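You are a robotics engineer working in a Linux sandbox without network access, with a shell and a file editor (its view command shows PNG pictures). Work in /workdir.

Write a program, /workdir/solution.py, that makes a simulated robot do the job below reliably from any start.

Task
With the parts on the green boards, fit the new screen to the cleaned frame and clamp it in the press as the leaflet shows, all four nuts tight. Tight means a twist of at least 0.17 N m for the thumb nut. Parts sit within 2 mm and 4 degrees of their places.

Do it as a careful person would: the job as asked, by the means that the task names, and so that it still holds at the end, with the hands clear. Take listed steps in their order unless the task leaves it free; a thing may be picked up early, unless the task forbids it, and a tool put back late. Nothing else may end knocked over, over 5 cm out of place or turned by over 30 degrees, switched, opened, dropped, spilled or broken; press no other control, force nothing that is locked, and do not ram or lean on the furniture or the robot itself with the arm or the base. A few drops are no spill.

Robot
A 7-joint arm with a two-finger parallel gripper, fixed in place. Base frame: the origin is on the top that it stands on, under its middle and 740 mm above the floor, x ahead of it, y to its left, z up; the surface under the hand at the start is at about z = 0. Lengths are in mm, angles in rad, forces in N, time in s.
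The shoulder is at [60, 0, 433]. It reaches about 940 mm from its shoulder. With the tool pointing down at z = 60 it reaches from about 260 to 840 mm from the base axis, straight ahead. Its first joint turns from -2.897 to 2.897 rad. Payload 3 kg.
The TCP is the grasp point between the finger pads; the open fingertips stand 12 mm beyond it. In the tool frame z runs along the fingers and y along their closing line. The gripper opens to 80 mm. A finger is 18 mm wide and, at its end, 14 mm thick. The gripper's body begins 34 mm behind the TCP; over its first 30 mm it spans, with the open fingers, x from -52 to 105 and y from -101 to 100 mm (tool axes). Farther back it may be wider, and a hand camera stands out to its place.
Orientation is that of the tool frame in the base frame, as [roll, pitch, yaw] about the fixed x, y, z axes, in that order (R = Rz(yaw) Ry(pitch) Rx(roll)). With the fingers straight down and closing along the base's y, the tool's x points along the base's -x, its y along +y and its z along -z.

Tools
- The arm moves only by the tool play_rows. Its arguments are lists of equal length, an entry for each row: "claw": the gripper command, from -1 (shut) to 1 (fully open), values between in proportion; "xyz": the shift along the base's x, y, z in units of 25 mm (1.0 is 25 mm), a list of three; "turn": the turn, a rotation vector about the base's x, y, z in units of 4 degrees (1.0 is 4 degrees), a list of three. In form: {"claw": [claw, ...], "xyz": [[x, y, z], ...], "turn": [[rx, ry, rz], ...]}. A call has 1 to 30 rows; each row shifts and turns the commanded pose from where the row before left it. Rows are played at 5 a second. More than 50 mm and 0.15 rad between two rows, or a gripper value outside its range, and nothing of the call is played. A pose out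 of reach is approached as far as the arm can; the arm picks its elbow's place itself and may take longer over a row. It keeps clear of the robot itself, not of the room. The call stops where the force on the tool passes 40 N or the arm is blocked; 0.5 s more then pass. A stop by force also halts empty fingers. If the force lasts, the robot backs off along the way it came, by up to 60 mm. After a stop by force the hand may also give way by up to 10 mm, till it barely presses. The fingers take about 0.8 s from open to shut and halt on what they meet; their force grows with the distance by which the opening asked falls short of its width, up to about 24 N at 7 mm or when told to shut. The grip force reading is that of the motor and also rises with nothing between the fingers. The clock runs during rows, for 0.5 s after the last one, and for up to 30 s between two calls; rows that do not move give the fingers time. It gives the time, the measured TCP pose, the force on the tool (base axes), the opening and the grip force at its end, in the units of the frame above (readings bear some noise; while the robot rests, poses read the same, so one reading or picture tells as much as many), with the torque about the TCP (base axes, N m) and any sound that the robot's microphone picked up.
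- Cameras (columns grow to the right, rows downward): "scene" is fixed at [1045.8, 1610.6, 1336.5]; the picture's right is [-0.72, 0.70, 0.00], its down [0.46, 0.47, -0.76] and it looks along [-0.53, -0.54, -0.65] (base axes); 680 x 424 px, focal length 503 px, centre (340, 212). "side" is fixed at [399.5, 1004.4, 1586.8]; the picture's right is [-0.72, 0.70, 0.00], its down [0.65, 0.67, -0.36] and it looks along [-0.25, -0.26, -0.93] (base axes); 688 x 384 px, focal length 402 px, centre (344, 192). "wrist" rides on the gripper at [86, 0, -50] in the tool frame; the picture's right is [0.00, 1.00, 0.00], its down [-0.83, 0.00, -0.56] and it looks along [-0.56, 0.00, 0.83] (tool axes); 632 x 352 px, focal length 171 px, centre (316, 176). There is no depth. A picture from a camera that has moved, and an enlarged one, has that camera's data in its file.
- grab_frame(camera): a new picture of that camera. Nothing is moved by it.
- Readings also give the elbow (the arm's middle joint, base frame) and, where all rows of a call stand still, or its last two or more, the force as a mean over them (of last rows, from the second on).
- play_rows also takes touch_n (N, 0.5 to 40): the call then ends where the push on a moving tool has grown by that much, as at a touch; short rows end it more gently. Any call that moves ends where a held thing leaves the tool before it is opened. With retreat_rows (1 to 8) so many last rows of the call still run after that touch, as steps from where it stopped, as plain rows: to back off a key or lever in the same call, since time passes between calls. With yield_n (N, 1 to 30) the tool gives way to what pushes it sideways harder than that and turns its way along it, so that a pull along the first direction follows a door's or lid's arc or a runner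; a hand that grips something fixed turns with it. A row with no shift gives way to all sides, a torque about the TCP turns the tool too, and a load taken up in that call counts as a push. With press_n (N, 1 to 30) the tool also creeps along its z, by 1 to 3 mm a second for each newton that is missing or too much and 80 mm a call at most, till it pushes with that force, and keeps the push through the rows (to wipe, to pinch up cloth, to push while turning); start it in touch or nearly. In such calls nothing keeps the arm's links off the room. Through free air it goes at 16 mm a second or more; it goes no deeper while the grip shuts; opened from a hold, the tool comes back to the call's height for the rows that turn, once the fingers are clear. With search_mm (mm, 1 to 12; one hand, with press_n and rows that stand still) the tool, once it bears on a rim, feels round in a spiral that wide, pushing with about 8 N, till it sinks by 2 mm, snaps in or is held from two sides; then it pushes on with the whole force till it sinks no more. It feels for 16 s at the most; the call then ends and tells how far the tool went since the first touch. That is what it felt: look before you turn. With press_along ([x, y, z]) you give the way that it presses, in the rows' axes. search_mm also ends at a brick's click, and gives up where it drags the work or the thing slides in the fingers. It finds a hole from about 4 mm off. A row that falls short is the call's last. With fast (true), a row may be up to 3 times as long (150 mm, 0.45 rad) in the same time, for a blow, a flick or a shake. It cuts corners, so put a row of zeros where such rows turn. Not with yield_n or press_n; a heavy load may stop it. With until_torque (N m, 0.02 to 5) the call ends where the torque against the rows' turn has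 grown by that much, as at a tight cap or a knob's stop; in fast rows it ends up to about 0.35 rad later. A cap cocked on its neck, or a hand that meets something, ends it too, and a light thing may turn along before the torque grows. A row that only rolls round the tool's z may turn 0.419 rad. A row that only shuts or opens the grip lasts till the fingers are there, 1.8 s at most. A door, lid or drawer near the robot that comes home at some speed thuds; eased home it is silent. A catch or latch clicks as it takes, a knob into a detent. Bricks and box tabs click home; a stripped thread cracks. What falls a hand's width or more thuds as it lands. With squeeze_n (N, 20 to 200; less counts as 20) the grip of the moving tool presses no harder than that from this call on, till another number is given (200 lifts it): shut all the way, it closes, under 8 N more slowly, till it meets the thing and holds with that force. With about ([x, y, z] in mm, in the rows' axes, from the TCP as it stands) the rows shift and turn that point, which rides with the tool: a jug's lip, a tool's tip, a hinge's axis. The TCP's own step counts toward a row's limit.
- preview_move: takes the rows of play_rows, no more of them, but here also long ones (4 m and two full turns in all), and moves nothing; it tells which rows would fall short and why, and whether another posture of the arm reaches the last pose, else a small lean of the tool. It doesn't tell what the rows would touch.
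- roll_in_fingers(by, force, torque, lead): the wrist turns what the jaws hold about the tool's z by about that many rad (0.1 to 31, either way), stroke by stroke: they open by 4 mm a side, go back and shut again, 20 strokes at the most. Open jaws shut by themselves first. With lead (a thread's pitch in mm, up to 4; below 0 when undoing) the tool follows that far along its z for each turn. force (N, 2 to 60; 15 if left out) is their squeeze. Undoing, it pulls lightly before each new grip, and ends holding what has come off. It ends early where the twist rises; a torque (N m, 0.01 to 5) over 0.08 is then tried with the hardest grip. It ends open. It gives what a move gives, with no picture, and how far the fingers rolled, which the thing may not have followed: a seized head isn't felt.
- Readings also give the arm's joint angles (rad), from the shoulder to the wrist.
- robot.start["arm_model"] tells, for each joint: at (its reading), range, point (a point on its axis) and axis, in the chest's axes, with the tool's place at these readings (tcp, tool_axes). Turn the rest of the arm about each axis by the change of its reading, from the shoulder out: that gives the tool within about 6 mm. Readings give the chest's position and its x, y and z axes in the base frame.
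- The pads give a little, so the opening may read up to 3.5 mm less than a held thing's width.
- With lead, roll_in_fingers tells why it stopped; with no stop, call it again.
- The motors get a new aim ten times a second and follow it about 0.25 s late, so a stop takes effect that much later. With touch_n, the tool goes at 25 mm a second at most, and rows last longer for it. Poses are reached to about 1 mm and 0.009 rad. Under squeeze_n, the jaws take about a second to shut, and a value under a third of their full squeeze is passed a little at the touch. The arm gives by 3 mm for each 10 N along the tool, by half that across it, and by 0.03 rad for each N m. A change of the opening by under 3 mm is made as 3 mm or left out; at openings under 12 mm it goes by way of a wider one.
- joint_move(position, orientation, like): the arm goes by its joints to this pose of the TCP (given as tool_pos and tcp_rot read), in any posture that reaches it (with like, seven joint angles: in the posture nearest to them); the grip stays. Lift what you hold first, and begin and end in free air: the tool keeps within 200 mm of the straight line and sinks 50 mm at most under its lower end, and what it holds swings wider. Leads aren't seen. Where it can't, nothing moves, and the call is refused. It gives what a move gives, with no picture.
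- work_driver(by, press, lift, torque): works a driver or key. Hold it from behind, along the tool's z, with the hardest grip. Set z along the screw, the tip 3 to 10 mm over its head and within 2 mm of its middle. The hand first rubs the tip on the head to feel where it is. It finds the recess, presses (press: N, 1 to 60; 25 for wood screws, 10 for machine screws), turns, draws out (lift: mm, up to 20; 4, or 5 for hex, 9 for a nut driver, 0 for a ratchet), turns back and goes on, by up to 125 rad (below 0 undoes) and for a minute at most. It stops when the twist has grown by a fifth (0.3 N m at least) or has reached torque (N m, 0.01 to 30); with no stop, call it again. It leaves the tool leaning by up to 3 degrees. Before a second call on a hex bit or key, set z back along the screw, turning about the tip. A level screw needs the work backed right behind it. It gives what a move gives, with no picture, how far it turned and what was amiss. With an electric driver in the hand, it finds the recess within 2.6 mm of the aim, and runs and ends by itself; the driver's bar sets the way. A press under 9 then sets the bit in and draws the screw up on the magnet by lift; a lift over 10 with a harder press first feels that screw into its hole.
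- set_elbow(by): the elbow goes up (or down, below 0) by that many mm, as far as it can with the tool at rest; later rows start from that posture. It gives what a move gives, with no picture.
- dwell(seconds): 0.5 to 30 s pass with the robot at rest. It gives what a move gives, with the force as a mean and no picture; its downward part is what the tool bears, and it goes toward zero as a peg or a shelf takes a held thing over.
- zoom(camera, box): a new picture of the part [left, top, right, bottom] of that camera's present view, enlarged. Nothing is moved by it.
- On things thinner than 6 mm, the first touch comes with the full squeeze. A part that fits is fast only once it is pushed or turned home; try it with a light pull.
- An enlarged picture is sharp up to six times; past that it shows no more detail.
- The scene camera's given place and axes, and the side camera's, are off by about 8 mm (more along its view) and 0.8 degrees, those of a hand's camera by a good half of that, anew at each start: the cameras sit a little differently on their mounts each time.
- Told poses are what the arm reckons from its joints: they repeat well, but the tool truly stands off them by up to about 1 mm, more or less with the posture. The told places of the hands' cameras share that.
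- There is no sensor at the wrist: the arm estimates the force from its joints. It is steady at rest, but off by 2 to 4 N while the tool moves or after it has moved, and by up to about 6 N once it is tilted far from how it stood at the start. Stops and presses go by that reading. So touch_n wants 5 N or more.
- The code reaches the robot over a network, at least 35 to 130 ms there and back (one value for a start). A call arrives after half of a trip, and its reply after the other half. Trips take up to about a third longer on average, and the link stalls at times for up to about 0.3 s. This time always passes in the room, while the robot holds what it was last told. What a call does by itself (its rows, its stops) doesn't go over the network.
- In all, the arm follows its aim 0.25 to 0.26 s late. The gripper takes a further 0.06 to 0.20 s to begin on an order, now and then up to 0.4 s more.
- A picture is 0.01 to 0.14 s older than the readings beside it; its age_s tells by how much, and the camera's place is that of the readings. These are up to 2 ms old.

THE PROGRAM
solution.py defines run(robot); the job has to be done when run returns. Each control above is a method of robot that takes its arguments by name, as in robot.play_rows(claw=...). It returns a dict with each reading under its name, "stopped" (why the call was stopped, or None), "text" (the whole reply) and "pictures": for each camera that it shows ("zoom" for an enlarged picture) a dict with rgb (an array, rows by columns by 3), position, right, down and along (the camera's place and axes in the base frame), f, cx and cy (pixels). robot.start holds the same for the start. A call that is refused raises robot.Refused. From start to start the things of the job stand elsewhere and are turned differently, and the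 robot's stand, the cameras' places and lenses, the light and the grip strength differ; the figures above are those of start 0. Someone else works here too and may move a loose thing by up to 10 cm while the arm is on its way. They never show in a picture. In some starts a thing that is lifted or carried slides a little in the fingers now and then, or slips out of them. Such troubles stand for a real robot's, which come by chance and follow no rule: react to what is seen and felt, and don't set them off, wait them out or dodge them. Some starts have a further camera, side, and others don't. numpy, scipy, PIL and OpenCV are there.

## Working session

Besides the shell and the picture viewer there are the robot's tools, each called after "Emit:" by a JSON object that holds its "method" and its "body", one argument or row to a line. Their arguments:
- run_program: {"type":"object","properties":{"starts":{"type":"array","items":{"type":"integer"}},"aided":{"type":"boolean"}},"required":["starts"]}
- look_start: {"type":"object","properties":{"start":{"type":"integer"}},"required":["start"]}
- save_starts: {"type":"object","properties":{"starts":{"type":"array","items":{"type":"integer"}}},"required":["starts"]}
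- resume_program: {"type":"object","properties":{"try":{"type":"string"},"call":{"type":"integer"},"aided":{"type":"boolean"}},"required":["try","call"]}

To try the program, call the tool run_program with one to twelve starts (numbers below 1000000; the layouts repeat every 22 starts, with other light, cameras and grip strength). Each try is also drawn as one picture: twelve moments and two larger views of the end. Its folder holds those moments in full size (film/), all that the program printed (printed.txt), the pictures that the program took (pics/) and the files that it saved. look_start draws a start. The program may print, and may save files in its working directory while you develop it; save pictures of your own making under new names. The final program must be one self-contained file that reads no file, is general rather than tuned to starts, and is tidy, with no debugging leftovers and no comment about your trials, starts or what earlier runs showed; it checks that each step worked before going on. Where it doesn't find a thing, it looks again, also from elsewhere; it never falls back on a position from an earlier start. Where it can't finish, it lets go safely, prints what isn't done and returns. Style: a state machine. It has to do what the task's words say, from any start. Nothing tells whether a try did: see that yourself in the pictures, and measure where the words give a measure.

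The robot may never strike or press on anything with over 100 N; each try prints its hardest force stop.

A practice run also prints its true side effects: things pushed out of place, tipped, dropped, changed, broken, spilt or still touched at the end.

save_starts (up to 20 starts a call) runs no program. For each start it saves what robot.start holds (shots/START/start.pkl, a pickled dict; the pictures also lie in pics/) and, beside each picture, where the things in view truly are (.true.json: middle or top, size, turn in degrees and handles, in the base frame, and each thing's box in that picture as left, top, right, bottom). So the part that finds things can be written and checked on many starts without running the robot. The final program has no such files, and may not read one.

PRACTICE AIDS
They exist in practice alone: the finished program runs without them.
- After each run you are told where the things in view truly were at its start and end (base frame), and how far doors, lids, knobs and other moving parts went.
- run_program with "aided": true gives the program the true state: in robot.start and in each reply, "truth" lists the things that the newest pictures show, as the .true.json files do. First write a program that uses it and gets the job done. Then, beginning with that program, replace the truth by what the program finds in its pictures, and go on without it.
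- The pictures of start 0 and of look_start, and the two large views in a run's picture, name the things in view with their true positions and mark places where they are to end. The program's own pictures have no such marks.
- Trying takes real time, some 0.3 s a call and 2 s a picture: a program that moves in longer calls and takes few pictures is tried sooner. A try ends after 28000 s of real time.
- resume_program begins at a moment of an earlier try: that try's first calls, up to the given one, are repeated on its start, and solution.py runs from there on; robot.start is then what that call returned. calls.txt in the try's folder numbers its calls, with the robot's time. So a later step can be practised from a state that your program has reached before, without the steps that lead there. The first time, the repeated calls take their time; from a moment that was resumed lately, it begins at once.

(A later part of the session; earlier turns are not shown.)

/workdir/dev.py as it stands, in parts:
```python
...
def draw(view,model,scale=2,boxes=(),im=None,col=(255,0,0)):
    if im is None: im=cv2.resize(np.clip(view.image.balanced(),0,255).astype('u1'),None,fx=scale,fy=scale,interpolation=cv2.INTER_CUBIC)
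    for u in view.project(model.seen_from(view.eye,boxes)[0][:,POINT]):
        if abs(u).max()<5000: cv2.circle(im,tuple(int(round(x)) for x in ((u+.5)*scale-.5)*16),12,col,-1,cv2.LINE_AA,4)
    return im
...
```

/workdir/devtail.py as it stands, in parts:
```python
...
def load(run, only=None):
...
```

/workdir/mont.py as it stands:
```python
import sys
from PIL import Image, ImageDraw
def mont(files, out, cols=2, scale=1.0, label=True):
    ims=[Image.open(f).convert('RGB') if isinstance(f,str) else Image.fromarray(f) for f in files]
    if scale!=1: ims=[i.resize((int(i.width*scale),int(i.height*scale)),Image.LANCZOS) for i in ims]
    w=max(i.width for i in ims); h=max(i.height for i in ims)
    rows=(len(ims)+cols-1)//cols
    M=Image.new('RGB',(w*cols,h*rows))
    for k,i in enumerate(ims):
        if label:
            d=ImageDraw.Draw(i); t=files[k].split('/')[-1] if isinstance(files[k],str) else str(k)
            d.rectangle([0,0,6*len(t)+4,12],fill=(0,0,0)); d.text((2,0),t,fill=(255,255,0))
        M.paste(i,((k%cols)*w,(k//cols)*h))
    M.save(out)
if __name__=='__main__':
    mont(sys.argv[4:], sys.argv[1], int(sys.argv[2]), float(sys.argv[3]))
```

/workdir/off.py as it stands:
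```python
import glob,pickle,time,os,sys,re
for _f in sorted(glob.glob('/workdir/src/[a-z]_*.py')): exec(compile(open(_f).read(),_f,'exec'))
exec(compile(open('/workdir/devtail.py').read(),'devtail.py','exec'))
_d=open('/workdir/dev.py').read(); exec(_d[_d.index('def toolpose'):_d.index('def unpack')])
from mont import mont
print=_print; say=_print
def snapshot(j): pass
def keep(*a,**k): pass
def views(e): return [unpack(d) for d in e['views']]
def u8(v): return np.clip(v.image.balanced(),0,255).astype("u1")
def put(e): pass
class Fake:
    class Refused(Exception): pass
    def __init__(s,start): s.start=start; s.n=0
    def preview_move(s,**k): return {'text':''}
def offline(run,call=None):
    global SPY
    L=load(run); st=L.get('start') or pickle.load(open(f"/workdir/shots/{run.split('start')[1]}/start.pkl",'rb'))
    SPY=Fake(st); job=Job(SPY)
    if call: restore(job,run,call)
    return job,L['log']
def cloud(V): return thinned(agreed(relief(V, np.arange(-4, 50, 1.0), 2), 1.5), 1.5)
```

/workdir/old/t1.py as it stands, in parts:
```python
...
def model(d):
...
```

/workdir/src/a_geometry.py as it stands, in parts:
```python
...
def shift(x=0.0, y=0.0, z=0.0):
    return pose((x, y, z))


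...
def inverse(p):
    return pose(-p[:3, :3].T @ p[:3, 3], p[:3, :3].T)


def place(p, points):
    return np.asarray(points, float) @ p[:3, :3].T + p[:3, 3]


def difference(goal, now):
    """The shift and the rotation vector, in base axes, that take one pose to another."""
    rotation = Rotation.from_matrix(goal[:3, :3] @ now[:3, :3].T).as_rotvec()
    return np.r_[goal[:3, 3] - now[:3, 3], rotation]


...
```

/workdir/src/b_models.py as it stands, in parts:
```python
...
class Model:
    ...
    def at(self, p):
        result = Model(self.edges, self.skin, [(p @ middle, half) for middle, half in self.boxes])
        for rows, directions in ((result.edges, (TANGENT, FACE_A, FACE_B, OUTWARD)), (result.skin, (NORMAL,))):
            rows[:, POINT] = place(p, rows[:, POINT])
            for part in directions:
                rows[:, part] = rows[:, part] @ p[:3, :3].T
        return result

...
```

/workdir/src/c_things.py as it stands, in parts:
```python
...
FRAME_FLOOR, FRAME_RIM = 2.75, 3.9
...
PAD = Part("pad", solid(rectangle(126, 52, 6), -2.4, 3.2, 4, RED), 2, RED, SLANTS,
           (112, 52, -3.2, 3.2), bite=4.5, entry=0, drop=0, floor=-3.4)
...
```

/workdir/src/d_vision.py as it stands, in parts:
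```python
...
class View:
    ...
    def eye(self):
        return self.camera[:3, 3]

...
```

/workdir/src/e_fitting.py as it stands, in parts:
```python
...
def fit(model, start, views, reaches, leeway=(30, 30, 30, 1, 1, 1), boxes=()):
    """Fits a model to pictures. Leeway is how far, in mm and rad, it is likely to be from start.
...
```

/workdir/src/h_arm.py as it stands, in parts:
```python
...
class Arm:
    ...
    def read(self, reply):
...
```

Emit:
{"method": "run_program", "body": {
  "starts": [110,111,114,116,117,119]
}}

```text
start 110: the program ran to its end; ended at 2296 s after 1169 calls; force stops 0; side effects: none; picture: runs/051_start110/film.png
truly, at the start (base frame, mm): cleaned phone frame middle [680.0, 449.0, 17.0], turned -140.0 degrees; replacement screen middle [730.0, 390.0, 14.0], turned -140.0 degrees; pressure pad middle [535.0, -5.0, 17.0], turned -45.0 degrees; press plate middle [802.0, 364.0, 29.0], turned -122.0 degrees; end stop middle [487.0, 237.0, 9.0], turned -176.0 degrees; end stop middle [451.0, -63.0, 13.0], turned 85.0 degrees; stop sleeve middle [478.0, 144.0, 8.0], turned -2.0 degrees; thumb nut middle [720.0, 110.0, 8.0], turned -21.0 degrees; thumb nut middle [772.0, 155.0, 8.0], turned -173.0 degrees; thumb nut middle [540.0, 346.0, 8.0], turned -110.0 degrees; thumb nut middle [437.0, 180.0, 12.0], turned -47.0 degrees
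truly, at the end (base frame, mm): cleaned phone frame middle [601.0, 185.0, 16.0], turned -135.0 degrees; replacement screen middle [601.0, 185.0, 20.0], turned -135.0 degrees; pressure pad middle [600.0, 182.0, 24.0], turned 44.0 degrees; press plate middle [601.0, 184.0, 43.0], turned 45.0 degrees; end stop middle [547.0, 130.0, 14.0], turned -135.0 degrees; end stop middle [656.0, 238.0, 14.0], turned -135.0 degrees; stop sleeve middle [535.0, 176.0, 20.0], turned 93.0 degrees; stop sleeve middle [609.0, 250.0, 20.0], turned 61.0 degrees; stop sleeve middle [667.0, 192.0, 20.0], turned -170.0 degrees; thumb nut middle [593.0, 118.0, 43.0], turned -16.0 degrees; thumb nut middle [609.0, 250.0, 43.0], turned -178.0 degrees; thumb nut middle [535.0, 176.0, 43.0], turned 31.0 degrees; thumb nut middle [667.0, 192.0, 43.0], turned 150.0 degrees; narrow green parts board middle [744.0, 373.0, 7.0], turned -140.0 degrees; leaflet middle [816.0, -2.0, 133.0], turned -135.0 degrees; wide green parts board middle [448.0, 9.0, 7.0], turned -135.0 degrees
1168 The screen is fitted and clamped.
peak 251 calls 1169 cpu 491 t 2295.5

start 111: the program ran to its end; ended at 2606 s after 1359 calls; force stops 3, the hardest at 40 N; side effects: none; picture: runs/051_start111/film.png
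truly, at the start (base frame, mm): cleaned phone frame middle [625.0, 561.0, 17.0], turned -126.0 degrees; earpiece middle [389.0, 196.0, 15.0], turned -133.0 degrees; fingerprint reader middle [481.0, 34.0, 7.0], turned 109.0 degrees; replacement screen middle [688.0, 515.0, 14.0], turned -126.0 degrees; pressure pad middle [563.0, 104.0, 17.0], turned -43.0 degrees; press plate middle [719.0, 394.0, 28.0], turned 68.0 degrees; end stop middle [486.0, 464.0, 9.0], turned -66.0 degrees; end stop middle [451.0, 69.0, 14.0], turned -26.0 degrees; stop sleeve middle [589.0, -9.0, 8.0], turned 79.0 degrees; stop sleeve middle [386.0, 351.0, 8.0], turned -46.0 degrees; stop sleeve middle [493.0, 410.0, 8.0], turned -82.0 degrees; stop sleeve middle [442.0, 268.0, 13.0], turned 81.0 degrees; thumb nut middle [554.0, 358.0, 8.0], turned 75.0 degrees; thumb nut middle [685.0, 183.0, 8.0], turned 19.0 degrees; thumb nut middle [274.0, 225.0, 8.0], turned 77.0 degrees; thumb nut middle [658.0, -74.0, 8.0], turned 157.0 degrees
truly, at the end (base frame, mm): cleaned phone frame middle [637.0, 291.0, 16.0], turned -135.0 degrees; replacement screen middle [637.0, 291.0, 20.0], turned -135.0 degrees; pressure pad middle [634.0, 289.0, 24.0], turned -135.0 degrees; press plate middle [636.0, 290.0, 43.0], turned 45.0 degrees; end stop middle [582.0, 236.0, 14.0], turned 45.0 degrees; end stop middle [691.0, 345.0, 14.0], turned 45.0 degrees; stop sleeve middle [702.0, 297.0, 20.0], turned -66.0 degrees; stop sleeve middle [644.0, 355.0, 20.0], turned -4.0 degrees; stop sleeve middle [570.0, 282.0, 20.0], turned 138.0 degrees; thumb nut middle [644.0, 356.0, 43.0], turned 77.0 degrees; thumb nut middle [629.0, 224.0, 43.0], turned 22.0 degrees; thumb nut middle [571.0, 282.0, 43.0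], turned 65.0 degrees; thumb nut middle [702.0, 298.0, 43.0], turned 91.0 degrees; leaflet middle [850.0, 114.0, 133.0], turned -134.0 degrees; narrow green parts board middle [706.0, 502.0, 7.0], turned -126.0 degrees; wide green parts board middle [474.0, 112.0, 7.0], turned -134.0 degrees
267 Trouble: the fingers didn't get down beside the fingerprint reader
291 Trouble: a move was stopped in row 1: the force on the tool passed its limit at 40 N (the readings are from after the stop); the commanded pose is now the measured one
315 Trouble: a move was stopped in row 1: the force on the tool passed its limit at 40 N (the readings are from after the stop); the commanded pose is now the measured one
755 Trouble: the sleeve isn't where it was
1358 The screen is fitted and clamped.
peak 235 calls 1359 cpu 677 t 2605.7

start 114: the program ran to its end; ended at 2464 s after 1285 calls; force stops 1, the hardest at 40 N; side effects: none; picture: runs/051_start114/film.png
truly, at the start (base frame, mm): cleaned phone frame middle [625.0, 434.0, 17.0], turned -149.0 degrees; fingerprint reader middle [453.0, 26.0, 2.0], turned -97.0 degrees; replacement screen middle [666.0, 367.0, 21.0], turned -148.0 degrees; pressure pad middle [429.0, -40.0, 17.0], turned -45.0 degrees; press plate middle [776.0, 362.0, 23.0], turned 113.0 degrees; end stop middle [559.0, 50.0, 9.0], turned 98.0 degrees; end stop middle [398.0, -124.0, 14.0], turned 115.0 degrees; stop sleeve middle [397.0, 235.0, 8.0], turned -90.0 degrees; stop sleeve middle [355.0, 134.0, 8.0], turned 118.0 degrees; stop sleeve middle [320.0, 82.0, 13.0], turned 133.0 degrees; thumb nut middle [647.0, 136.0, 8.0], turned 129.0 degrees; thumb nut middle [391.0, 67.0, 10.0], turned 69.0 degrees; thumb nut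 middle [510.0, -8.0, 8.0], turned 11.0 degrees; thumb nut middle [254.0, 192.0, 8.0], turned 168.0 degrees; leaflet middle [710.0, -26.0, 133.0], turned -137.0 degrees; wide green parts board middle [342.0, -26.0, 7.0], turned -135.0 degrees
truly, at the end (base frame, mm): cleaned phone frame middle [494.0, 148.0, 16.0], turned -135.0 degrees; replacement screen middle [494.0, 147.0, 20.0], turned -135.0 degrees; pressure pad middle [494.0, 147.0, 24.0], turned -135.0 degrees; press plate middle [495.0, 149.0, 43.0], turned 45.0 degrees; end stop middle [549.0, 203.0, 14.0], turned 45.0 degrees; end stop middle [440.0, 94.0, 14.0], turned -135.0 degrees; stop sleeve middle [503.0, 215.0, 20.0], turned -30.0 degrees; stop sleeve middle [429.0, 141.0, 20.0], turned 149.0 degrees; stop sleeve middle [561.0, 157.0, 20.0], turned 151.0 degrees; thumb nut middle [487.0, 83.0, 43.0], turned 128.0 degrees; thumb nut middle [561.0, 156.0, 43.0], turned -177.0 degrees; thumb nut middle [503.0, 214.0, 43.0], turned 7.0 degrees; thumb nut middle [429.0, 141.0, 43.0], turned -85.0 degrees; leaflet middle [710.0, -26.0, 133.0], turned -137.0 degrees; narrow green parts board middle [677.0, 348.0, 7.0], turned -149.0 degrees; wide green parts board middle [342.0, -26.0, 7.0], turned -135.0 degrees
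123 Trouble: the part has left the fingers
210 Trouble: the end stop isn't where it was
525 Trouble: the fingers didn't shut on the selfie camera
762 Trouble: a move fell short
1284 The screen is fitted and clamped.
peak 257 calls 1285 cpu 556 t 2464.3

start 116: the program ran to its end; ended at 836 s after 410 calls; force stops 0; side effects: none; picture: runs/051_start116/film.png
truly, at the start (base frame, mm): cleaned phone frame middle [657.0, 547.0, 17.0], turned -133.0 degrees; replacement screen middle [714.0, 494.0, 14.0], turned -133.0 degrees; pressure pad middle [535.0, 66.0, 17.0], turned -45.0 degrees; press plate middle [756.0, 465.0, 30.0], turned 49.0 degrees; end stop middle [530.0, -74.0, 9.0], turned -161.0 degrees; end stop middle [649.0, 142.0, 9.0], turned -95.0 degrees; stop sleeve middle [433.0, 353.0, 8.0], turned 45.0 degrees; stop sleeve middle [283.0, 97.0, 7.0], turned -49.0 degrees; stop sleeve middle [435.0, 252.0, 8.0], turned 144.0 degrees; thumb nut middle [544.0, 364.0, 8.0], turned 13.0 degrees; thumb nut middle [462.0, 278.0, 8.0], turned -44.0 degrees; thumb nut middle [285.0, 245.0, 8.0], turned -146.0 degrees; thumb nut middle [363.0, 304.0, 8.0], turned 14.0 degrees
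truly, at the end (base frame, mm): cleaned phone frame middle [601.0, 255.0, 16.0], turned -135.0 degrees; fingerprint reader middle [464.0, 321.0, 2.0], turned 175.0 degrees; replacement screen middle [714.0, 494.0, 14.0], turned -133.0 degrees; pressure pad middle [535.0, 66.0, 17.0], turned -45.0 degrees; press plate middle [456.0, 478.0, 16.0], turned 135.0 degrees; end stop middle [655.0, 309.0, 14.0], turned -134.0 degrees; end stop middle [547.0, 201.0, 14.0], turned 45.0 degrees; stop sleeve middle [433.0, 353.0, 8.0], turned 45.0 degrees; stop sleeve middle [435.0, 252.0, 8.0], turned 144.0 degrees; thumb nut middle [544.0, 364.0, 8.0], turned 13.0 degrees; thumb nut middle [462.0, 278.0, 8.0], turned -44.0 degrees; thumb nut middle [285.0, 245.0, 8.0], turned -146.0 degrees; thumb nut middle [363.0, 304.0, 8.0], turned 14.0 degrees; wide green parts board middle [448.0, 80.0, 7.0], turned -135.0 degrees; narrow green parts board middle [730.0, 479.0, 7.0], turned -133.0 degrees; board cover plate middle [351.0, -59.0, 14.0], turned -135.0 degrees
285 Trouble: the part has left the fingers
374 Trouble: there is no way to take hold of the fingerprint reader
381 Trouble: there is no way to take hold of the fingerprint reader
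388 Trouble: there is no way to take hold of the fingerprint reader
395 Trouble: there is no way to take hold of the fingerprint reader
402 Trouble: there is no way to take hold of the fingerprint reader
409 Trouble: there is no way to take hold of the fingerprint reader
409 Not done: the fingerprint reader, the earpiece, the selfie camera, the screen, the pad, the sleeve, the sleeve, the sleeve, the sleeve, the plate, the thumb nut, the thumb nut, the thumb nut, the thumb nut, the last tightening of the nuts
peak 247 calls 410 cpu 559 t 836.2

start 117: the program ran to its end; ended at 2410 s after 1186 calls; force stops 0; side effects: none; picture: runs/051_start117/film.png
truly, at the start (base frame, mm): cleaned phone frame middle [663.0, 550.0, 17.0], turned -138.0 degrees; fingerprint reader middle [251.0, 307.0, 2.0], turned 11.0 degrees; replacement screen middle [714.0, 492.0, 14.0], turned -138.0 degrees; pressure pad middle [500.0, 101.0, 17.0], turned -45.0 degrees; press plate middle [691.0, 383.0, 29.0], turned -174.0 degrees; end stop middle [516.0, 176.0, 8.0], turned -144.0 degrees; end stop middle [555.0, -82.0, 9.0], turned 142.0 degrees; stop sleeve middle [455.0, 73.0, 13.0], turned -69.0 degrees; stop sleeve middle [339.0, 124.0, 13.0], turned -119.0 degrees; stop sleeve middle [277.0, 93.0, 7.0], turned 136.0 degrees; stop sleeve middle [232.0, 274.0, 8.0], turned 151.0 degrees; thumb nut middle [534.0, 470.0, 8.0], turned -112.0 degrees; thumb nut middle [634.0, 163.0, 8.0], turned 151.0 degrees; thumb nut middle [409.0, 365.0, 8.0], turned -5.0 degrees; thumb nut middle [286.0, 254.0, 8.0], turned -99.0 degrees; wide green parts board middle [412.0, 115.0, 7.0], turned -135.0 degrees
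truly, at the end (base frame, mm): cleaned phone frame middle [565.0, 290.0, 16.0], turned -136.0 degrees; replacement screen middle [565.0, 290.0, 20.0], turned -136.0 degrees; pressure pad middle [565.0, 290.0, 24.0], turned 44.0 degrees; press plate middle [565.0, 290.0, 43.0], turned -135.0 degrees; end stop middle [620.0, 344.0, 14.0], turned 45.0 degrees; end stop middle [511.0, 236.0, 14.0], turned -135.0 degrees; stop sleeve middle [573.0, 356.0, 20.0], turned -77.0 degrees; stop sleeve middle [631.0, 297.0, 20.0], turned 165.0 degrees; stop sleeve middle [500.0, 282.0, 20.0], turned 121.0 degrees; thumb nut middle [558.0, 224.0, 43.0], turned 55.0 degrees; thumb nut middle [573.0, 356.0, 43.0], turned -158.0 degrees; thumb nut middle [631.0, 298.0, 43.0], turned 153.0 degrees; thumb nut middle [500.0, 282.0, 43.0], turned 63.0 degrees; leaflet middle [773.0, 116.0, 133.0], turned -135.0 degrees; narrow green parts board middle [729.0, 476.0, 7.0], turned -138.0 degrees; wide green parts board middle [412.0, 115.0, 7.0], turned -135.0 degrees
1185 The screen is fitted and clamped.
peak 244 calls 1186 cpu 562 t 2409.6

start 119: the program ran to its end; ended at 2477 s after 1239 calls; force stops 1, the hardest at 40 N; side effects: none; picture: runs/051_start119/film.png
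truly, at the start (base frame, mm): cleaned phone frame middle [571.0, 475.0, 17.0], turned -135.0 degrees; fingerprint reader middle [505.0, 95.0, 14.0], turned -26.0 degrees; replacement screen middle [626.0, 420.0, 14.0], turned -135.0 degrees; pressure pad middle [465.0, -5.0, 17.0], turned -45.0 degrees; press plate middle [660.0, 375.0, 30.0], turned -6.0 degrees; end stop middle [334.0, -7.0, 14.0], turned -172.0 degrees; end stop middle [619.0, 87.0, 9.0], turned 125.0 degrees; stop sleeve middle [526.0, -153.0, 8.0], turned -146.0 degrees; stop sleeve middle [472.0, 331.0, 8.0], turned -109.0 degrees; thumb nut middle [665.0, 138.0, 8.0], turned -53.0 degrees; thumb nut middle [398.0, 181.0, 8.0], turned 125.0 degrees; thumb nut middle [449.0, 214.0, 8.0], turned 97.0 degrees; leaflet middle [737.0, -4.0, 133.0], turned -133.0 degrees; wide green parts board middle [377.0, 9.0, 7.0], turned -135.0 degrees; narrow green parts board middle [642.0, 405.0, 7.0], turned -135.0 degrees; board cover plate middle [281.0, -129.0, 14.0], turned -135.0 degrees
truly, at the end (base frame, mm): cleaned phone frame middle [530.0, 183.0, 16.0], turned -135.0 degrees; replacement screen middle [530.0, 183.0, 20.0], turned -135.0 degrees; pressure pad middle [530.0, 184.0, 24.0], turned -135.0 degrees; press plate middle [530.0, 184.0, 43.0], turned 45.0 degrees; end stop middle [584.0, 238.0, 14.0], turned -135.0 degrees; end stop middle [476.0, 130.0, 14.0], turned -135.0 degrees; stop sleeve middle [597.0, 191.0, 20.0], turned -110.0 degrees; stop sleeve middle [464.0, 176.0, 20.0], turned 142.0 degrees; stop sleeve middle [538.0, 250.0, 20.0], turned -67.0 degrees; thumb nut middle [523.0, 118.0, 43.0], turned -51.0 degrees; thumb nut middle [465.0, 176.0, 43.0], turned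 123.0 degrees; thumb nut middle [538.0, 250.0, 43.0], turned -96.0 degrees; thumb nut middle [596.0, 192.0, 43.0], turned -46.0 degrees; leaflet middle [737.0, -4.0, 133.0], turned -133.0 degrees; narrow green parts board middle [642.0, 405.0, 7.0], turned -135.0 degrees; wide green parts board middle [377.0, 9.0, 7.0], turned -135.0 degrees
1238 The screen is fitted and clamped.
peak 250 calls 1239 cpu 602 t 2476.7
```

```bash
cd /workdir; for r in 110 111 114 117 119; do echo == $r; awk '/STEP 7/{p=1} /STEP 8/{p=0} /STEP 12/{p=1} /STEP 13/{p=0} p' runs/051_start$r/said.txt | cut -c1-150 | grep -vE 'leads|examine|shut|  at|pre '; grep -E 'check (frame|screen)' runs/051_start$r/said.txt; done; cat > q2.py <<'E'
exec(open('off.py').read())
for run in sys.argv[1:]:
    T=load(run,())['truth']; f=[t['centre'] for t in T if t['name']=='cleaned phone frame']; p=[t['centre'] for t in T if t['name']=='pressure pad' and t['centre'][2]<26]
    print(run,f[-1],p[-3:])
E
python3 q2.py $(grep 049 /tmp/rl)
```

```text
== 110
 529 L40  STEP 7 pad 
 536 L41  plan pad cost 3.3 w 52 gap 4 [32.0 -0.0 10.7] lean 0 0
 551 L42    slide [ 0.0  0.1 -3.3  0.6 -0.9 -0.4] [73 35 18]
 551 L42    hand [-3.0  0.2  1.5 -0.7 -0.9 -0.3] share 0.61 
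 553 L43    above [-0.2  0.1  1.7 -0.0 -0.2  0.1] least 0.0
 554 L43    down False [ 0.2  0.0 -1.0 -0.0  0.2  0.1] [-0.5  0.0  2.0]
 564 L43  check pad [ 0.2  0.2 -0.3  0.5  0.0 -0.4] belief 0.63 
 722 L60  STEP 12 plate 
 729 L61  plan plate cost 0.0 w 22 gap 4 [-0.0  0.0 11.2] lean 0 0
 746 L62    slide [ 0.7 -0.2  0.2 -0.1  0.0 -0.2] [59 59  7]
 746 L62    hand [-0.3 -0.2 -0.5 -0.1 -0.0  0.2] share 0.52 
 756 L63    above [-0.5 -0.4 18.7 -0.0 -0.2 -0.2] least 0.0
 757 L63    down False [ 0.5 -0.2 -0.3 -0.0 -0.1  0.2] [-1.2  1.1  0.3]
 767 L63  check plate [ 0.6 -0.3 -0.3  0.1  0.0  0.1] belief 0.62 
 252 L17  check frame [ 0.0 -0.1  0.6 -0.2 -0.0 -0.1] belief 0.75 
 529 L39  check screen [0.8 0.5 0.0 0.4 0.1 0.1] belief 0.67 
== 111
 572 L47  STEP 7 pad 
 579 L48  plan pad cost 0.2 w 52 gap 4 [-0.0  0.0 10.7] lean 0 0
 593 L49    slide [-0.6  0.0 -2.6 -0.1  0.1  0.0] [ 73 109  20]
 593 L49    hand [-1.8  0.0  2.0  0.1  0.1  0.1] share 0.74 
 602 L50    above [-0.1 -0.1  1.3  0.2  0.3  0.1] least 0.0
 603 L50    down False [ 0.2 -0.3 -0.5 -0.2 -0.0  0.1] [-0.1  0.5  0.2]
 613 L50  check pad [-0.0 -0.2  0.2 -0.1 -0.1  0.1] belief 0.67 
 920 L80  STEP 12 plate 
 928 L81  plan plate cost 0.1 w 22 gap 4 [ 0.0 -0.0 11.2] lean 0 0
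 944 L82    slide [ 0.5 -0.0 -1.3 -0.1  0.1 -0.0] [76 77  5]
 944 L82    hand [-0.4 -0.1 -0.3  0.3  0.4  0.2] share 0.38 
 954 L83    above [-0.4 -0.4 18.0  0.0  0.0  0.1] least 0.0
 955 L83    down False [ 0.2 -0.2  0.2 -0.2 -0.3  0.1] [0.0 0.0 1.1]
 965 L83  check plate [-0.1 -0.3 -0.5 -0.5  0.0 -0.3] belief 0.63 
 222 L15  check frame [-0.8  0.7  0.6  0.3  0.5  0.0] belief 0.64 
 572 L46  check screen [ 1.8 -1.5  0.6 -0.4  0.3 -0.3] belief 0.64 
== 114
 671 L54  STEP 7 pad 
 679 L55  plan pad cost 0.2 w 52 gap 4 [-0.0  0.0 10.7] lean 0 0
 692 L56    slide [-1.2 -0.1 -1.6  0.3  0.1  0.2] [ 78 109   1]
 692 L56    hand [-0.7 -0.1  1.9  0.0  0.1 -0.3] share 0.73 
 702 L57    above [ 0.3 -0.1  2.2  0.2  0.0 -0.1] least 0.0
 703 L57    down False [-0.5 -0.1 -0.4 -0.3 -0.0 -0.1] [ 1.3 -0.2  0.2]
 716 L57  check pad [-0.9  0.3  0.0 -0.5  0.0 -0.1] belief 0.81 
 888 L74  STEP 12 plate 
 895 L75  plan plate cost 0.0 w 22 gap 4 [-0.0 -0.0 11.2] lean 0 0
 911 L76    slide [0.0 0.2 0.3 0.0 0.2 0.4] [51 51 10]
 911 L76    hand [ 0.1  0.2 -0.1  0.3  0.2 -0.3] share 0.50 
 913 L77    above [ 0.0  0.2 18.9  0.1 -0.0  0.0] least 0.0
 914 L77    down False [-0.4  0.0 -0.5  0.0  0.0 -0.1] [ 1.3 -1.6 -0.1]
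 923 L77  check plate [-0.4 -0.1 -0.4 -0.1  0.1 -0.1] belief 0.64 
 353 L27  check frame [ 0.1  0.1  0.4  0.0 -0.1 -0.0] belief 0.75 
 671 L53  check screen [-0.3 -0.8  0.1 -0.1  0.1  0.0] belief 0.71 
== 117
 506 L40  STEP 7 pad 
 513 L41  plan pad cost 1.8 w 52 gap 4 [-10.0   0.0  10.7] lean 0 0
 527 L42    slide [-2.2 -0.1 -0.9  0.1  0.2  0.1] [ 76 106   6]
 527 L42    hand [ 0.7 -0.1  2.3 -0.0  0.2 -0.1] share 0.73 
 537 L43    above [-0.8  0.8  1.3 -0.0  0.0  0.3] least 0.0
 538 L43    down False [-0.0 -0.2 -0.3 -0.0  0.0 -0.3] [ 1.3  0.6 -1.0]
 548 L43  check pad [ 0.8 -0.0  0.1  0.2 -0.1 -0.4] belief 0.85 
 774 L65  STEP 12 plate 
 781 L66  plan plate cost 0.0 w 22 gap 4 [ 0.0 -0.0 11.2] lean 0 0
 795 L67    slide [ 0.5  0.0 -0.6 -0.0  0.1  0.3] [64 65  4]
 795 L67    hand [-0.5 -0.0 -0.3  0.2  0.2 -0.1] share 0.48 
 805 L68    above [ 0.3 -0.2 18.8 -0.3 -0.1  0.0] least 0.0
 806 L68    down False [ 0.2 -0.2  0.0 -0.0 -0.1 -0.1] [-0.7  0.3  2.1]
 818 L68  check plate [ 0.6 -0.1 -0.7 -0.1 -0.2  0.0] belief 0.51 
 253 L17  check frame [ 0.2  0.2  0.2  0.1 -0.1 -0.1] belief 0.81 
 506 L39  check screen [ 0.2 -0.7  0.3  0.4 -0.2 -0.2] belief 0.70 
== 119
 528 L41  STEP 7 pad 
 535 L42  plan pad cost 0.2 w 52 gap 4 [-0.0  0.0 10.7] lean 0 0
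 550 L43    slide [-1.9 -0.1 -2.3 -0.0  0.2  0.1] [62 89 15]
 550 L43    hand [-0.7 -0.1  2.9  0.1  0.2 -0.0] share 0.67 
 551 L44    above [-0.2 -0.1  1.9  0.3 -0.0 -0.2] least 0.0
 552 L44    down False [ 0.3  0.3 -1.3  0.3 -0.0 -0.2] [0.3 1.9 0.6]
 562 L44  check pad [ 0.1  0.9 -0.3 -0.3 -0.4  0.0] belief 0.80 
 839 L69  STEP 12 plate 
 846 L70  plan plate cost 0.0 w 22 gap 4 [ 0.0 -0.0 11.2] lean 0 0
 860 L71    slide [ 0.2 -0.1  0.6  0.2 -0.2 -0.2] [46 46  3]
 860 L71    hand [-0.1  0.1 -0.3 -0.1 -0.3 -0.1] share 0.44 
 868 L72    above [ 0.3 -0.1 18.8  0.1 -0.0 -0.0] least 0.0
 869 L72    down False [-0.1  0.1  0.1 -0.2  0.1 -0.0] [1.1 1.0 0.7]
 882 L72  check plate [ 0.3  0.2 -0.0 -0.0 -0.1 -0.3] belief 0.60 
 281 L19  check frame [ 0.1 -0.3  0.3  0.0 -0.0  0.1] belief 0.60 
 528 L40  check screen [-1.0  0.2 -0.1 -0.2  0.2  0.0] belief 0.69 
049_start20 [566.0, 219.0, 16.0] [[488.0, 26.0, 17.0], [488.0, 25.0, 17.0], [567.0, 220.0, 24.0]]
049_start30 [295.0, 508.0, 16.0] [[382.0, 325.0, 17.0], [382.0, 325.0, 16.0], [295.0, 506.0, 24.0]]
049_start43 [602.0, 256.0, 16.0] [[536.0, 67.0, 17.0], [600.0, 254.0, 25.0], [600.0, 254.0, 24.0]]
049_start56 [566.0, 291.0, 16.0] [[499.0, 101.0, 17.0], [565.0, 290.0, 25.0], [565.0, 290.0, 24.0]]
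049_start61 [295.0, 504.0, 16.0] [[390.0, 321.0, 17.0], [295.0, 505.0, 25.0], [295.0, 505.0, 24.0]]
049_start68 [295.0, 404.0, 16.0] [[380.0, 220.0, 17.0], [379.0, 220.0, 17.0], [295.0, 405.0, 24.0]]
049_start69 [295.0, 505.0, 16.0] [[382.0, 325.0, 17.0], [295.0, 505.0, 25.0], [295.0, 505.0, 24.0]]
049_start71 [494.0, 148.0, 16.0] [[429.0, -40.0, 17.0]]
049_start79 [294.0, 604.0, 17.0] [[382.0, 425.0, 17.0]]
049_start80 [565.0, 289.0, 16.0] [[488.0, 109.0, 17.0], [489.0, 109.0, 17.0], [564.0, 288.0, 24.0]]
049_start81 [566.0, 149.0, 16.0] [[499.0, -41.0, 17.0], [567.0, 149.0, 24.0], [566.0, 149.0, 24.0]]
049_start85 [214.0, -561.0, 16.0] [[30.0, -500.0, 17.0]]
```

```bash
cd /workdir && ./S 051_start116 255 385; ./S 051_start111 240 345
```

```text
 255 L17    thumb (-50, -16.5) -1.41
 256 L17  STEP 3 fingerprint reader 
 256 L17  leads fingerprint reader [0.74, 0.18, 0.17, 0.17, 0.15, 0.15]
 264 L17  examine fingerprint reader [353.6 235.3   3.8] -> [356.1 232.6   3.1] tilt 0 belief 0.67 
 264 L18  plan fingerprint reader cost 5.0 w 11 gap 4 [-0.0 -0.0 12.6] lean 0 0
 266 L18    unwound [ 0.8 -0.1  0.1  2.7  0.0  0.5 -2.0]
 271 L18    pre [-0.5 -0.0  0.1] belief 0.61 
 276 L19    gauge -0.68 lean 0 
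 279 L19    pre [-1.7  0.7 -0.1] belief 0.45 
 281 L20    at [-0.1 -0.3 -0.2] [0.1 1.0 1.4]
 282 L20    shut 9.9 [-0.1 -0.3 -0.2] [0.1 1.0 1.4]
 285 L20    STOP play_rows stopped in row 7: the held thing left the tool; the commanded pose is now the measured one
 285 L20  >> Trouble: the part has left the fingers
 285 L20    in state insert
 295 L20  check fingerprint reader [-0.0 -0.8  0.6  0.0 -0.0 -0.0] belief 0.09 
 302 L21  check fingerprint reader [ 0.7  0.3  0.7  0.0 -0.0  0.0] belief 0.11 
 309 L22  examine fingerprint reader [569.3 223.4  17.5] -> [571.7 226.6  15.0] tilt 90 belief 0.22 
 328 L24  around [569.3 223.4   0.0] 9
 328 L24  leads fingerprint reader [0.48, 0.22, 0.26, 0.18, 0.17, 0.17, 0.15]
 335 L24  examine fingerprint reader [467.2 321.4   5.0] -> [464.4 321.4   3.1] tilt 176 belief 0.35 
 342 L25  examine fingerprint reader [464.4 321.4   3.1] -> [464.2 321.5   3.9] tilt 175 belief 0.33 
 360 L27  around [467.2 321.4   0.0] 9
 360 L27  leads fingerprint reader [0.52, 0.26, 0.22, 0.18, 0.17, 0.17, 0.15]
 367 L27  examine fingerprint reader [467.1 322.7   1.5] -> [463.8 321.3   4.1] tilt 175 belief 0.40 
 374 L28  examine fingerprint reader [463.8 321.3   4.1] -> [464.7 320.9   3.9] tilt 177 belief 0.52 
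 374 L29  >> Trouble: there is no way to take hold of the fingerprint reader
 374 L29    in state plan_aside
 381 L29  examine fingerprint reader [464.7 320.9   3.9] -> [464.5 320.8   3.6] tilt 178 belief 0.51 
 381 L30  >> Trouble: there is no way to take hold of the fingerprint reader
 381 L30    in state plan_aside
 245 L16  examine fingerprint reader [481.1  34.2   5.5] -> [482.1  34.3   8.3] tilt 0 belief 0.52 
 245 L17  plan fingerprint reader cost 1.6 w 12 gap 4 [-0.0  0.0 11.7] lean 0 0
 250 L17    pre [ 0.1 -1.4 -0.3] belief 0.43 
 256 L18    gauge 3.86 lean 0 
 259 L18    pre [-0.1 -1.7 -0.2] belief 0.43 
 267 L19    at [-0.0  0.5 -6.1] [-0.2 -0.5  0.6]
 267 L19  >> Trouble: the fingers didn't get down beside the fingerprint reader
 267 L19    in state pick
 276 L19  examine fingerprint reader [482.1  34.3   8.3] -> [481.4  33.8   7.5] tilt 0 belief 0.53 
 276 L20  plan fingerprint reader cost 5.8 w 12 gap 4 [ 0.0 -0.0 11.7] lean 0 0
 280 L20    pre [-0.5  1.2  0.5] belief 0.59 
 286 L21    gauge 4.67 lean 0 
 289 L21    pre [-0.5  1.4  0.4] belief 0.54 
 290 L22    STOP play_rows stopped in row 1: the force on the tool passed its limit at 40 N (the readings are from after the stop); the commanded pose is now th
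 291 L22  >> Trouble: a move was stopped in row 1: the force on the tool passed its limit at 40 N (the readings are from after the stop); the commanded pose is 
 291 L22    in state pick
 300 L22  examine fingerprint reader [481.4  33.8   7.5] -> [480.5  34.8   7.7] tilt 0 belief 0.59 
 300 L23  plan fingerprint reader cost 9.6 w 11 gap 4 [ 0.0  0.0 11.7] lean 0 0
 305 L23    pre [ 1.1 -0.7 -0.4] belief 0.45 
 310 L24    gauge -0.63 lean 0 
 313 L24    pre [ 0.3 -0.9 -0.9] belief 0.19 
 314 L25    STOP play_rows stopped in row 1: the force on the tool passed its limit at 40 N (the readings are from after the stop); the commanded pose is now th
 315 L25  >> Trouble: a move was stopped in row 1: the force on the tool passed its limit at 40 N (the readings are from after the stop); the commanded pose is 
 315 L25    in state pick
 324 L25  examine fingerprint reader [480.5  34.8   7.7] -> [476.8  32.3   7.4] tilt 0 belief 0.42 
 331 L26  examine fingerprint reader [476.8  32.3   7.4] -> [477.3  31.7   7.4] tilt 0 belief 0.54 
 331 L27  plan fingerprint reader cost 9.9 w 12 gap 4 [ 2.3  0.0 12.3] lean 8 8
 337 L27    pre [ 0.7 -0.2 -1.2] belief 0.38 
 343 L28    gauge 4.74 lean 0 
```

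```bash
cd /workdir && cat > q2.py <<'E'
exec(open('off.py').read())
for run in sys.argv[1:]:
    LL=load(run); L=LL['log']; fr=LL['snaps'][-1]['frame']; seat=fr@shift(0,0,FRAME_FLOOR+5.3); out=[]; on=False
    print(run,'frame',place(inverse(LL['snaps'][-1]['press']),fr[:3,3]),fr[:3,3])
    for i,e in enumerate(L):
        on|=e['tag']=='check pad'
        if on and e['tag'].startswith('check'):
            V=views(e); w,sh=fit(PAD.model,seat,V,(5,4,3,2,1.5,1,.8),(10,10,.3,.002,.002,.1))
            print('  ',i,e['call'],e['tag'],difference(inverse(seat)@w,np.eye(4))[[0,1,5]]*(1,1,57.3),'%.2f'%sh)
E
python3 q2.py 051_start110 051_start111 049_start43; ./S 051_start111 613 1300 'STEP|down|search|STOP|roll|wrench|plan '
```

```text
051_start110 frame [ 0.0 -0.1  3.8] [601.7 182.8  16.2]
   43 564 check pad [-2.4 -0.2 -0.5] 0.82
   47 607 check sleeve [-2.4 -0.3 -0.5] 0.88
   51 646 check sleeve [-2.4  0.0 -0.5] 0.90
   55 680 check sleeve [-2.5 -0.3 -0.7] 0.71
   59 722 check sleeve [ 0.8 -0.3 -0.6] 0.54
   63 767 check plate [-2.3 -0.3 -0.5] 0.34
   67 828 check thumb nut [ 2.1 -0.1 -0.3] 0.23
   71 890 check thumb nut [-2.3 -0.0 -0.3] 0.30
   75 952 check thumb nut [-2.3 -0.2 -0.6] 0.34
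   85 1085 check thumb nut [ 2.1 -0.4 -0.1] 0.24
051_start111 frame [-0.8  0.7  3.8] [634.5 290.0  16.3]
   50 613 check pad [-1.3 -0.2  0.1] 0.65
   54 655 check sleeve [-1.1 -0.6 -0.6] 0.58
   58 699 check sleeve [-1.4 -0.3  0.7] 0.44
   62 743 check sleeve [-0.9 -1.2  0.0] 0.61
   79 920 check sleeve [-0.4 -0.7  0.2] 0.75
   83 965 check plate [-0.8 -1.1  0.3] 0.28
   87 1030 check thumb nut [-1.4  0.8 -0.0] 0.23
   92 1103 check thumb nut [-1.9 -0.1  0.3] 0.23
   96 1174 check thumb nut [-2.0  0.2  0.2] 0.30
   103 1272 check thumb nut [-1.4 -0.1  0.5] 0.33
049_start43 frame [-0.5 -0.3  4.0] [601.2 254.0  16.2]
   39 517 check pad [-1.6 -0.1 -0.0] 0.53
   43 560 check sleeve [-0.8 -0.3 -0.0] 0.81
   47 595 check sleeve [-1.2 -0.5  0.1] 0.67
   51 637 check sleeve [-1.7 -0.6  0.1] 0.58
   55 675 check sleeve [-0.9 -0.4  0.1] 0.59
   59 718 check plate [-0.9 -0.0 -0.1] 0.24
   65 799 check thumb nut [-0.8  0.3  0.3] 0.17
   69 868 check thumb nut [-2.3  0.2 -0.4] 0.20
   70 875 check thumb nut [-1.4 -0.3  0.4] 0.23
   74 927 check thumb nut [-0.9 -0.6 -0.1] 0.33
   79 1006 check thumb nut [-1.7  0.4 -0.5] 0.21
 613 L51  STEP 8 sleeve 
 620 L52  plan sleeve cost 0.1 w 14 gap 4 [ 0.0 -0.0 12.0] lean 2 0
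 645 L54    down False [ 0.7 -0.3 -0.3 -0.1  0.1 -0.1] [-1.3 -0.9  3.5]
 655 L55  STEP 9 sleeve 
 662 L56  plan sleeve cost 0.0 w 14 gap 4 [ 0.0 -0.0 12.0] lean 0 0
 689 L58    down False [ 0.3  0.3 -0.3  0.4 -0.1 -0.1] [0.8 0.5 1.2]
 699 L59  STEP 10 sleeve 
 706 L60  plan sleeve cost 0.0 w 14 gap 4 [ 0.0 -0.0 12.0] lean 0 0
 733 L62    down False [ 0.4 -0.4  0.5 -0.1 -0.2 -0.1] [ 1.8 -2.6  2.0]
 743 L63  STEP 11 sleeve 
 750 L64  plan sleeve cost 0.0 w 14 gap 4 [-0.0  0.0 12.0] lean 0 0
 879 L77  plan sleeve cost 0.4 w 14 gap 4 [-0.0  0.0 12.0] lean 0 0
 908 L79    down True [-0.8 -0.3 30.4  0.0 -0.1  0.3] [-0.3  0.7  0.0]
 909 L79    STOP play_rows stopped in row 10: it sank and bears again, or is held from two sides; the commanded pose is now the measured one
 910 L79    search [ 0.0 -0.4 -0.7  0.0  0.8 -0.1] [-0.8 -0.6 -0.5]
 920 L80  STEP 12 plate 
 928 L81  plan plate cost 0.1 w 22 gap 4 [ 0.0 -0.0 11.2] lean 0 0
 955 L83    down False [ 0.2 -0.2  0.2 -0.2 -0.3  0.1] [0.0 0.0 1.1]
 965 L84  STEP 13 thumb nut 
 972 L85  plan thumb nut cost 0.1 w 24.5 gap 4 [-0.0 -0.0 10.5] lean 0 0
 995 L87    down True [ 0.4 -0.3  5.7 -0.1 -0.1 -0.1] [-0.5  0.9 -0.9]
 996 L87    roll [643.9 356.4  56.6] 37.8 ['fingers rolled: 18.5', 'strokes: 7'] [ 0.9  1.1 -0.4  1.5  0.5  0.7  2.0]
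 997 L87    roll [644.0 355.9  53.7] 35.8 ['fingers rolled: 15.533', 'strokes: 6'] [ 0.8  1.0 -0.3  1.5  0.4  0.6  1.9]
 998 L87    STOP roll_in_fingers the twist at the wrist rose to the torque asked for
 998 L87    roll [643.9 355.7  52.4] 35.8 ['fingers rolled: 4.328', 'strokes: 5', 'stopped: the twist at the wrist rose to the torque asked for'] [ 0.4  1.0  0.
1020 L87    wrench 2 4.0/3 4.0/33 3.6/6 2.8/-8 2.6/38 2.6/50 3.5/39 3.9/26 4.0/18 3.6/7 2.8/-8 2.6/52 3.4/31
1030 L88  STEP 14 thumb nut 
1044 L90  plan thumb nut cost 0.1 w 24.5 gap 4 [-0.0  0.0 10.5] lean 0 0
1065 L92    down True [ 0.5  0.2  6.2 -0.2 -0.1 -0.5] [1.5 2.2 1.3]
1066 L92    roll [628.4 224.4  58.0] 37.8 ['fingers rolled: 17.977', 'strokes: 7'] [ 0.8  0.9 -0.4  1.8  0.6  0.5  2.0]
1067 L92    roll [628.6 224.2  55.5] 35.8 ['fingers rolled: 18.675', 'strokes: 7'] [ 0.7  0.9 -0.3  1.8  0.6  0.5  1.9]
1068 L92    STOP roll_in_fingers the twist at the wrist rose to the torque asked for
1068 L92    roll [628.0 224.4  55.1] 36.2 ['fingers rolled: 1.763', 'strokes: 3', 'stopped: the twist at the wrist rose to the torque asked for'] [ 0.4  0.9  0.
1093 L92    wrench 2 4.0/11 3.8/23 3.1/1 2.6/24 2.6/39 2.6/33 3.4/38 3.9/33 4.0/11 3.6/6 2.8/-14 2.6/41 3.4/50
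1103 L93  STEP 15 thumb nut 
1110 L94  plan thumb nut cost 0.1 w 24.5 gap 4 [-0.0 -0.0 10.5] lean 0 0
1137 L96    down False [ 0.9 -0.3  6.2  0.1 -0.2 -0.1] [ 3.6  4.0 -1.2]
1138 L96    roll [570.7 282.4  57.7] 35.8 ['fingers rolled: 19.897', 'strokes: 7'] [ 0.9  0.9 -0.4  1.9  0.7  0.5  2.0]
1139 L96    roll [570.3 282.0  55.0] 35.8 ['fingers rolled: 15.708', 'strokes: 6'] [ 0.9  0.9 -0.3  2.0  0.7  0.4  2.0]
1140 L96    STOP roll_in_fingers the twist at the wrist rose to the torque asked for
1140 L96    roll [570.5 282.5  55.3] 35.8 ['fingers rolled: 2.601', 'strokes: 4', 'stopped: the twist at the wrist rose to the torque asked for'] [ 0.6  0.8 -0.
1164 L96    wrench 2 3.5/14 3.9/24 4.0/25 3.6/11 2.9/-8 2.6/37 2.6/44 3.2/46 3.8/26 4.0/23 3.8/13 3.0/-12 2.6/28 3.2/36 3.8/46
1174 L97  STEP 16 thumb nut 
1181 L98  plan thumb nut cost 5.4 w 24.5 gap 4 [-2.4 -3.5  9.5] lean 16 16
1199 L99    down [-0.4 -0.3  4.7] [-0.8  1.5  0.6]
1218 L101 plan thumb nut cost 0.1 w 24.5 gap 4 [ 0.0 -0.0 10.5] lean 0 0
1238 L103   down False [ 0.5 -0.4  6.6 -0.1 -0.3  0.2] [3.8 1.5 0.5]
1239 L103   roll [702.1 298.3  59.2] 37.8 ['fingers rolled: 19.897', 'strokes: 7'] [ 0.7  1.1 -0.3  1.4  0.5  0.7  1.9]
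1240 L103   STOP roll_in_fingers the twist at the wrist rose to the torque asked for
1240 L103   roll [702.9 297.8  57.3] 35.8 ['fingers rolled: 18.134', 'strokes: 8', 'stopped: the twist at the wrist rose to the torque asked for'] [ 0.5  1.1 -0
1262 L103   wrench 2 2.6/1 2.6/27 2.6/56 3.2/53 3.8/33 4.0/13 3.8/7 3.1/-15 2.6/17 3.0/47 3.8/19
1272 L104 STEP 17 thumb nut 
1291 L104   wrench 2 3.4/5 3.9/47 4.0/11 3.6/9 2.9/-7 2.6/53 3.3/46 3.9/25 4.0/10 3.6/9 3.0/-7 2.6/44 3.2/56 3.8/-16
1293 L104 STEP 17 thumb nut 
```

```bash
cd /workdir && cat > q2.py <<'E'
exec(open('off.py').read())
ims=[]
for run in sys.argv[1:]:
    L=load(run,('hand pad','check pad'))['log']
    e=[e for e in L if e['tag']=='hand pad'][0]; v=views(e)[0]; ims.append(cv2.resize(draw(v,PAD.model.at(e['where']),2),(948,528)))
    e=[e for e in L if e['tag']=='check pad'][0]
    for v in views(e): ims.append(cv2.resize(draw(v,PAD.model.at(e['where']),2),(948,528)))
mont(ims,'v/a.png',2,1,label=False)
E
python3 q2.py 051_start110
```

```text
(no output)
```

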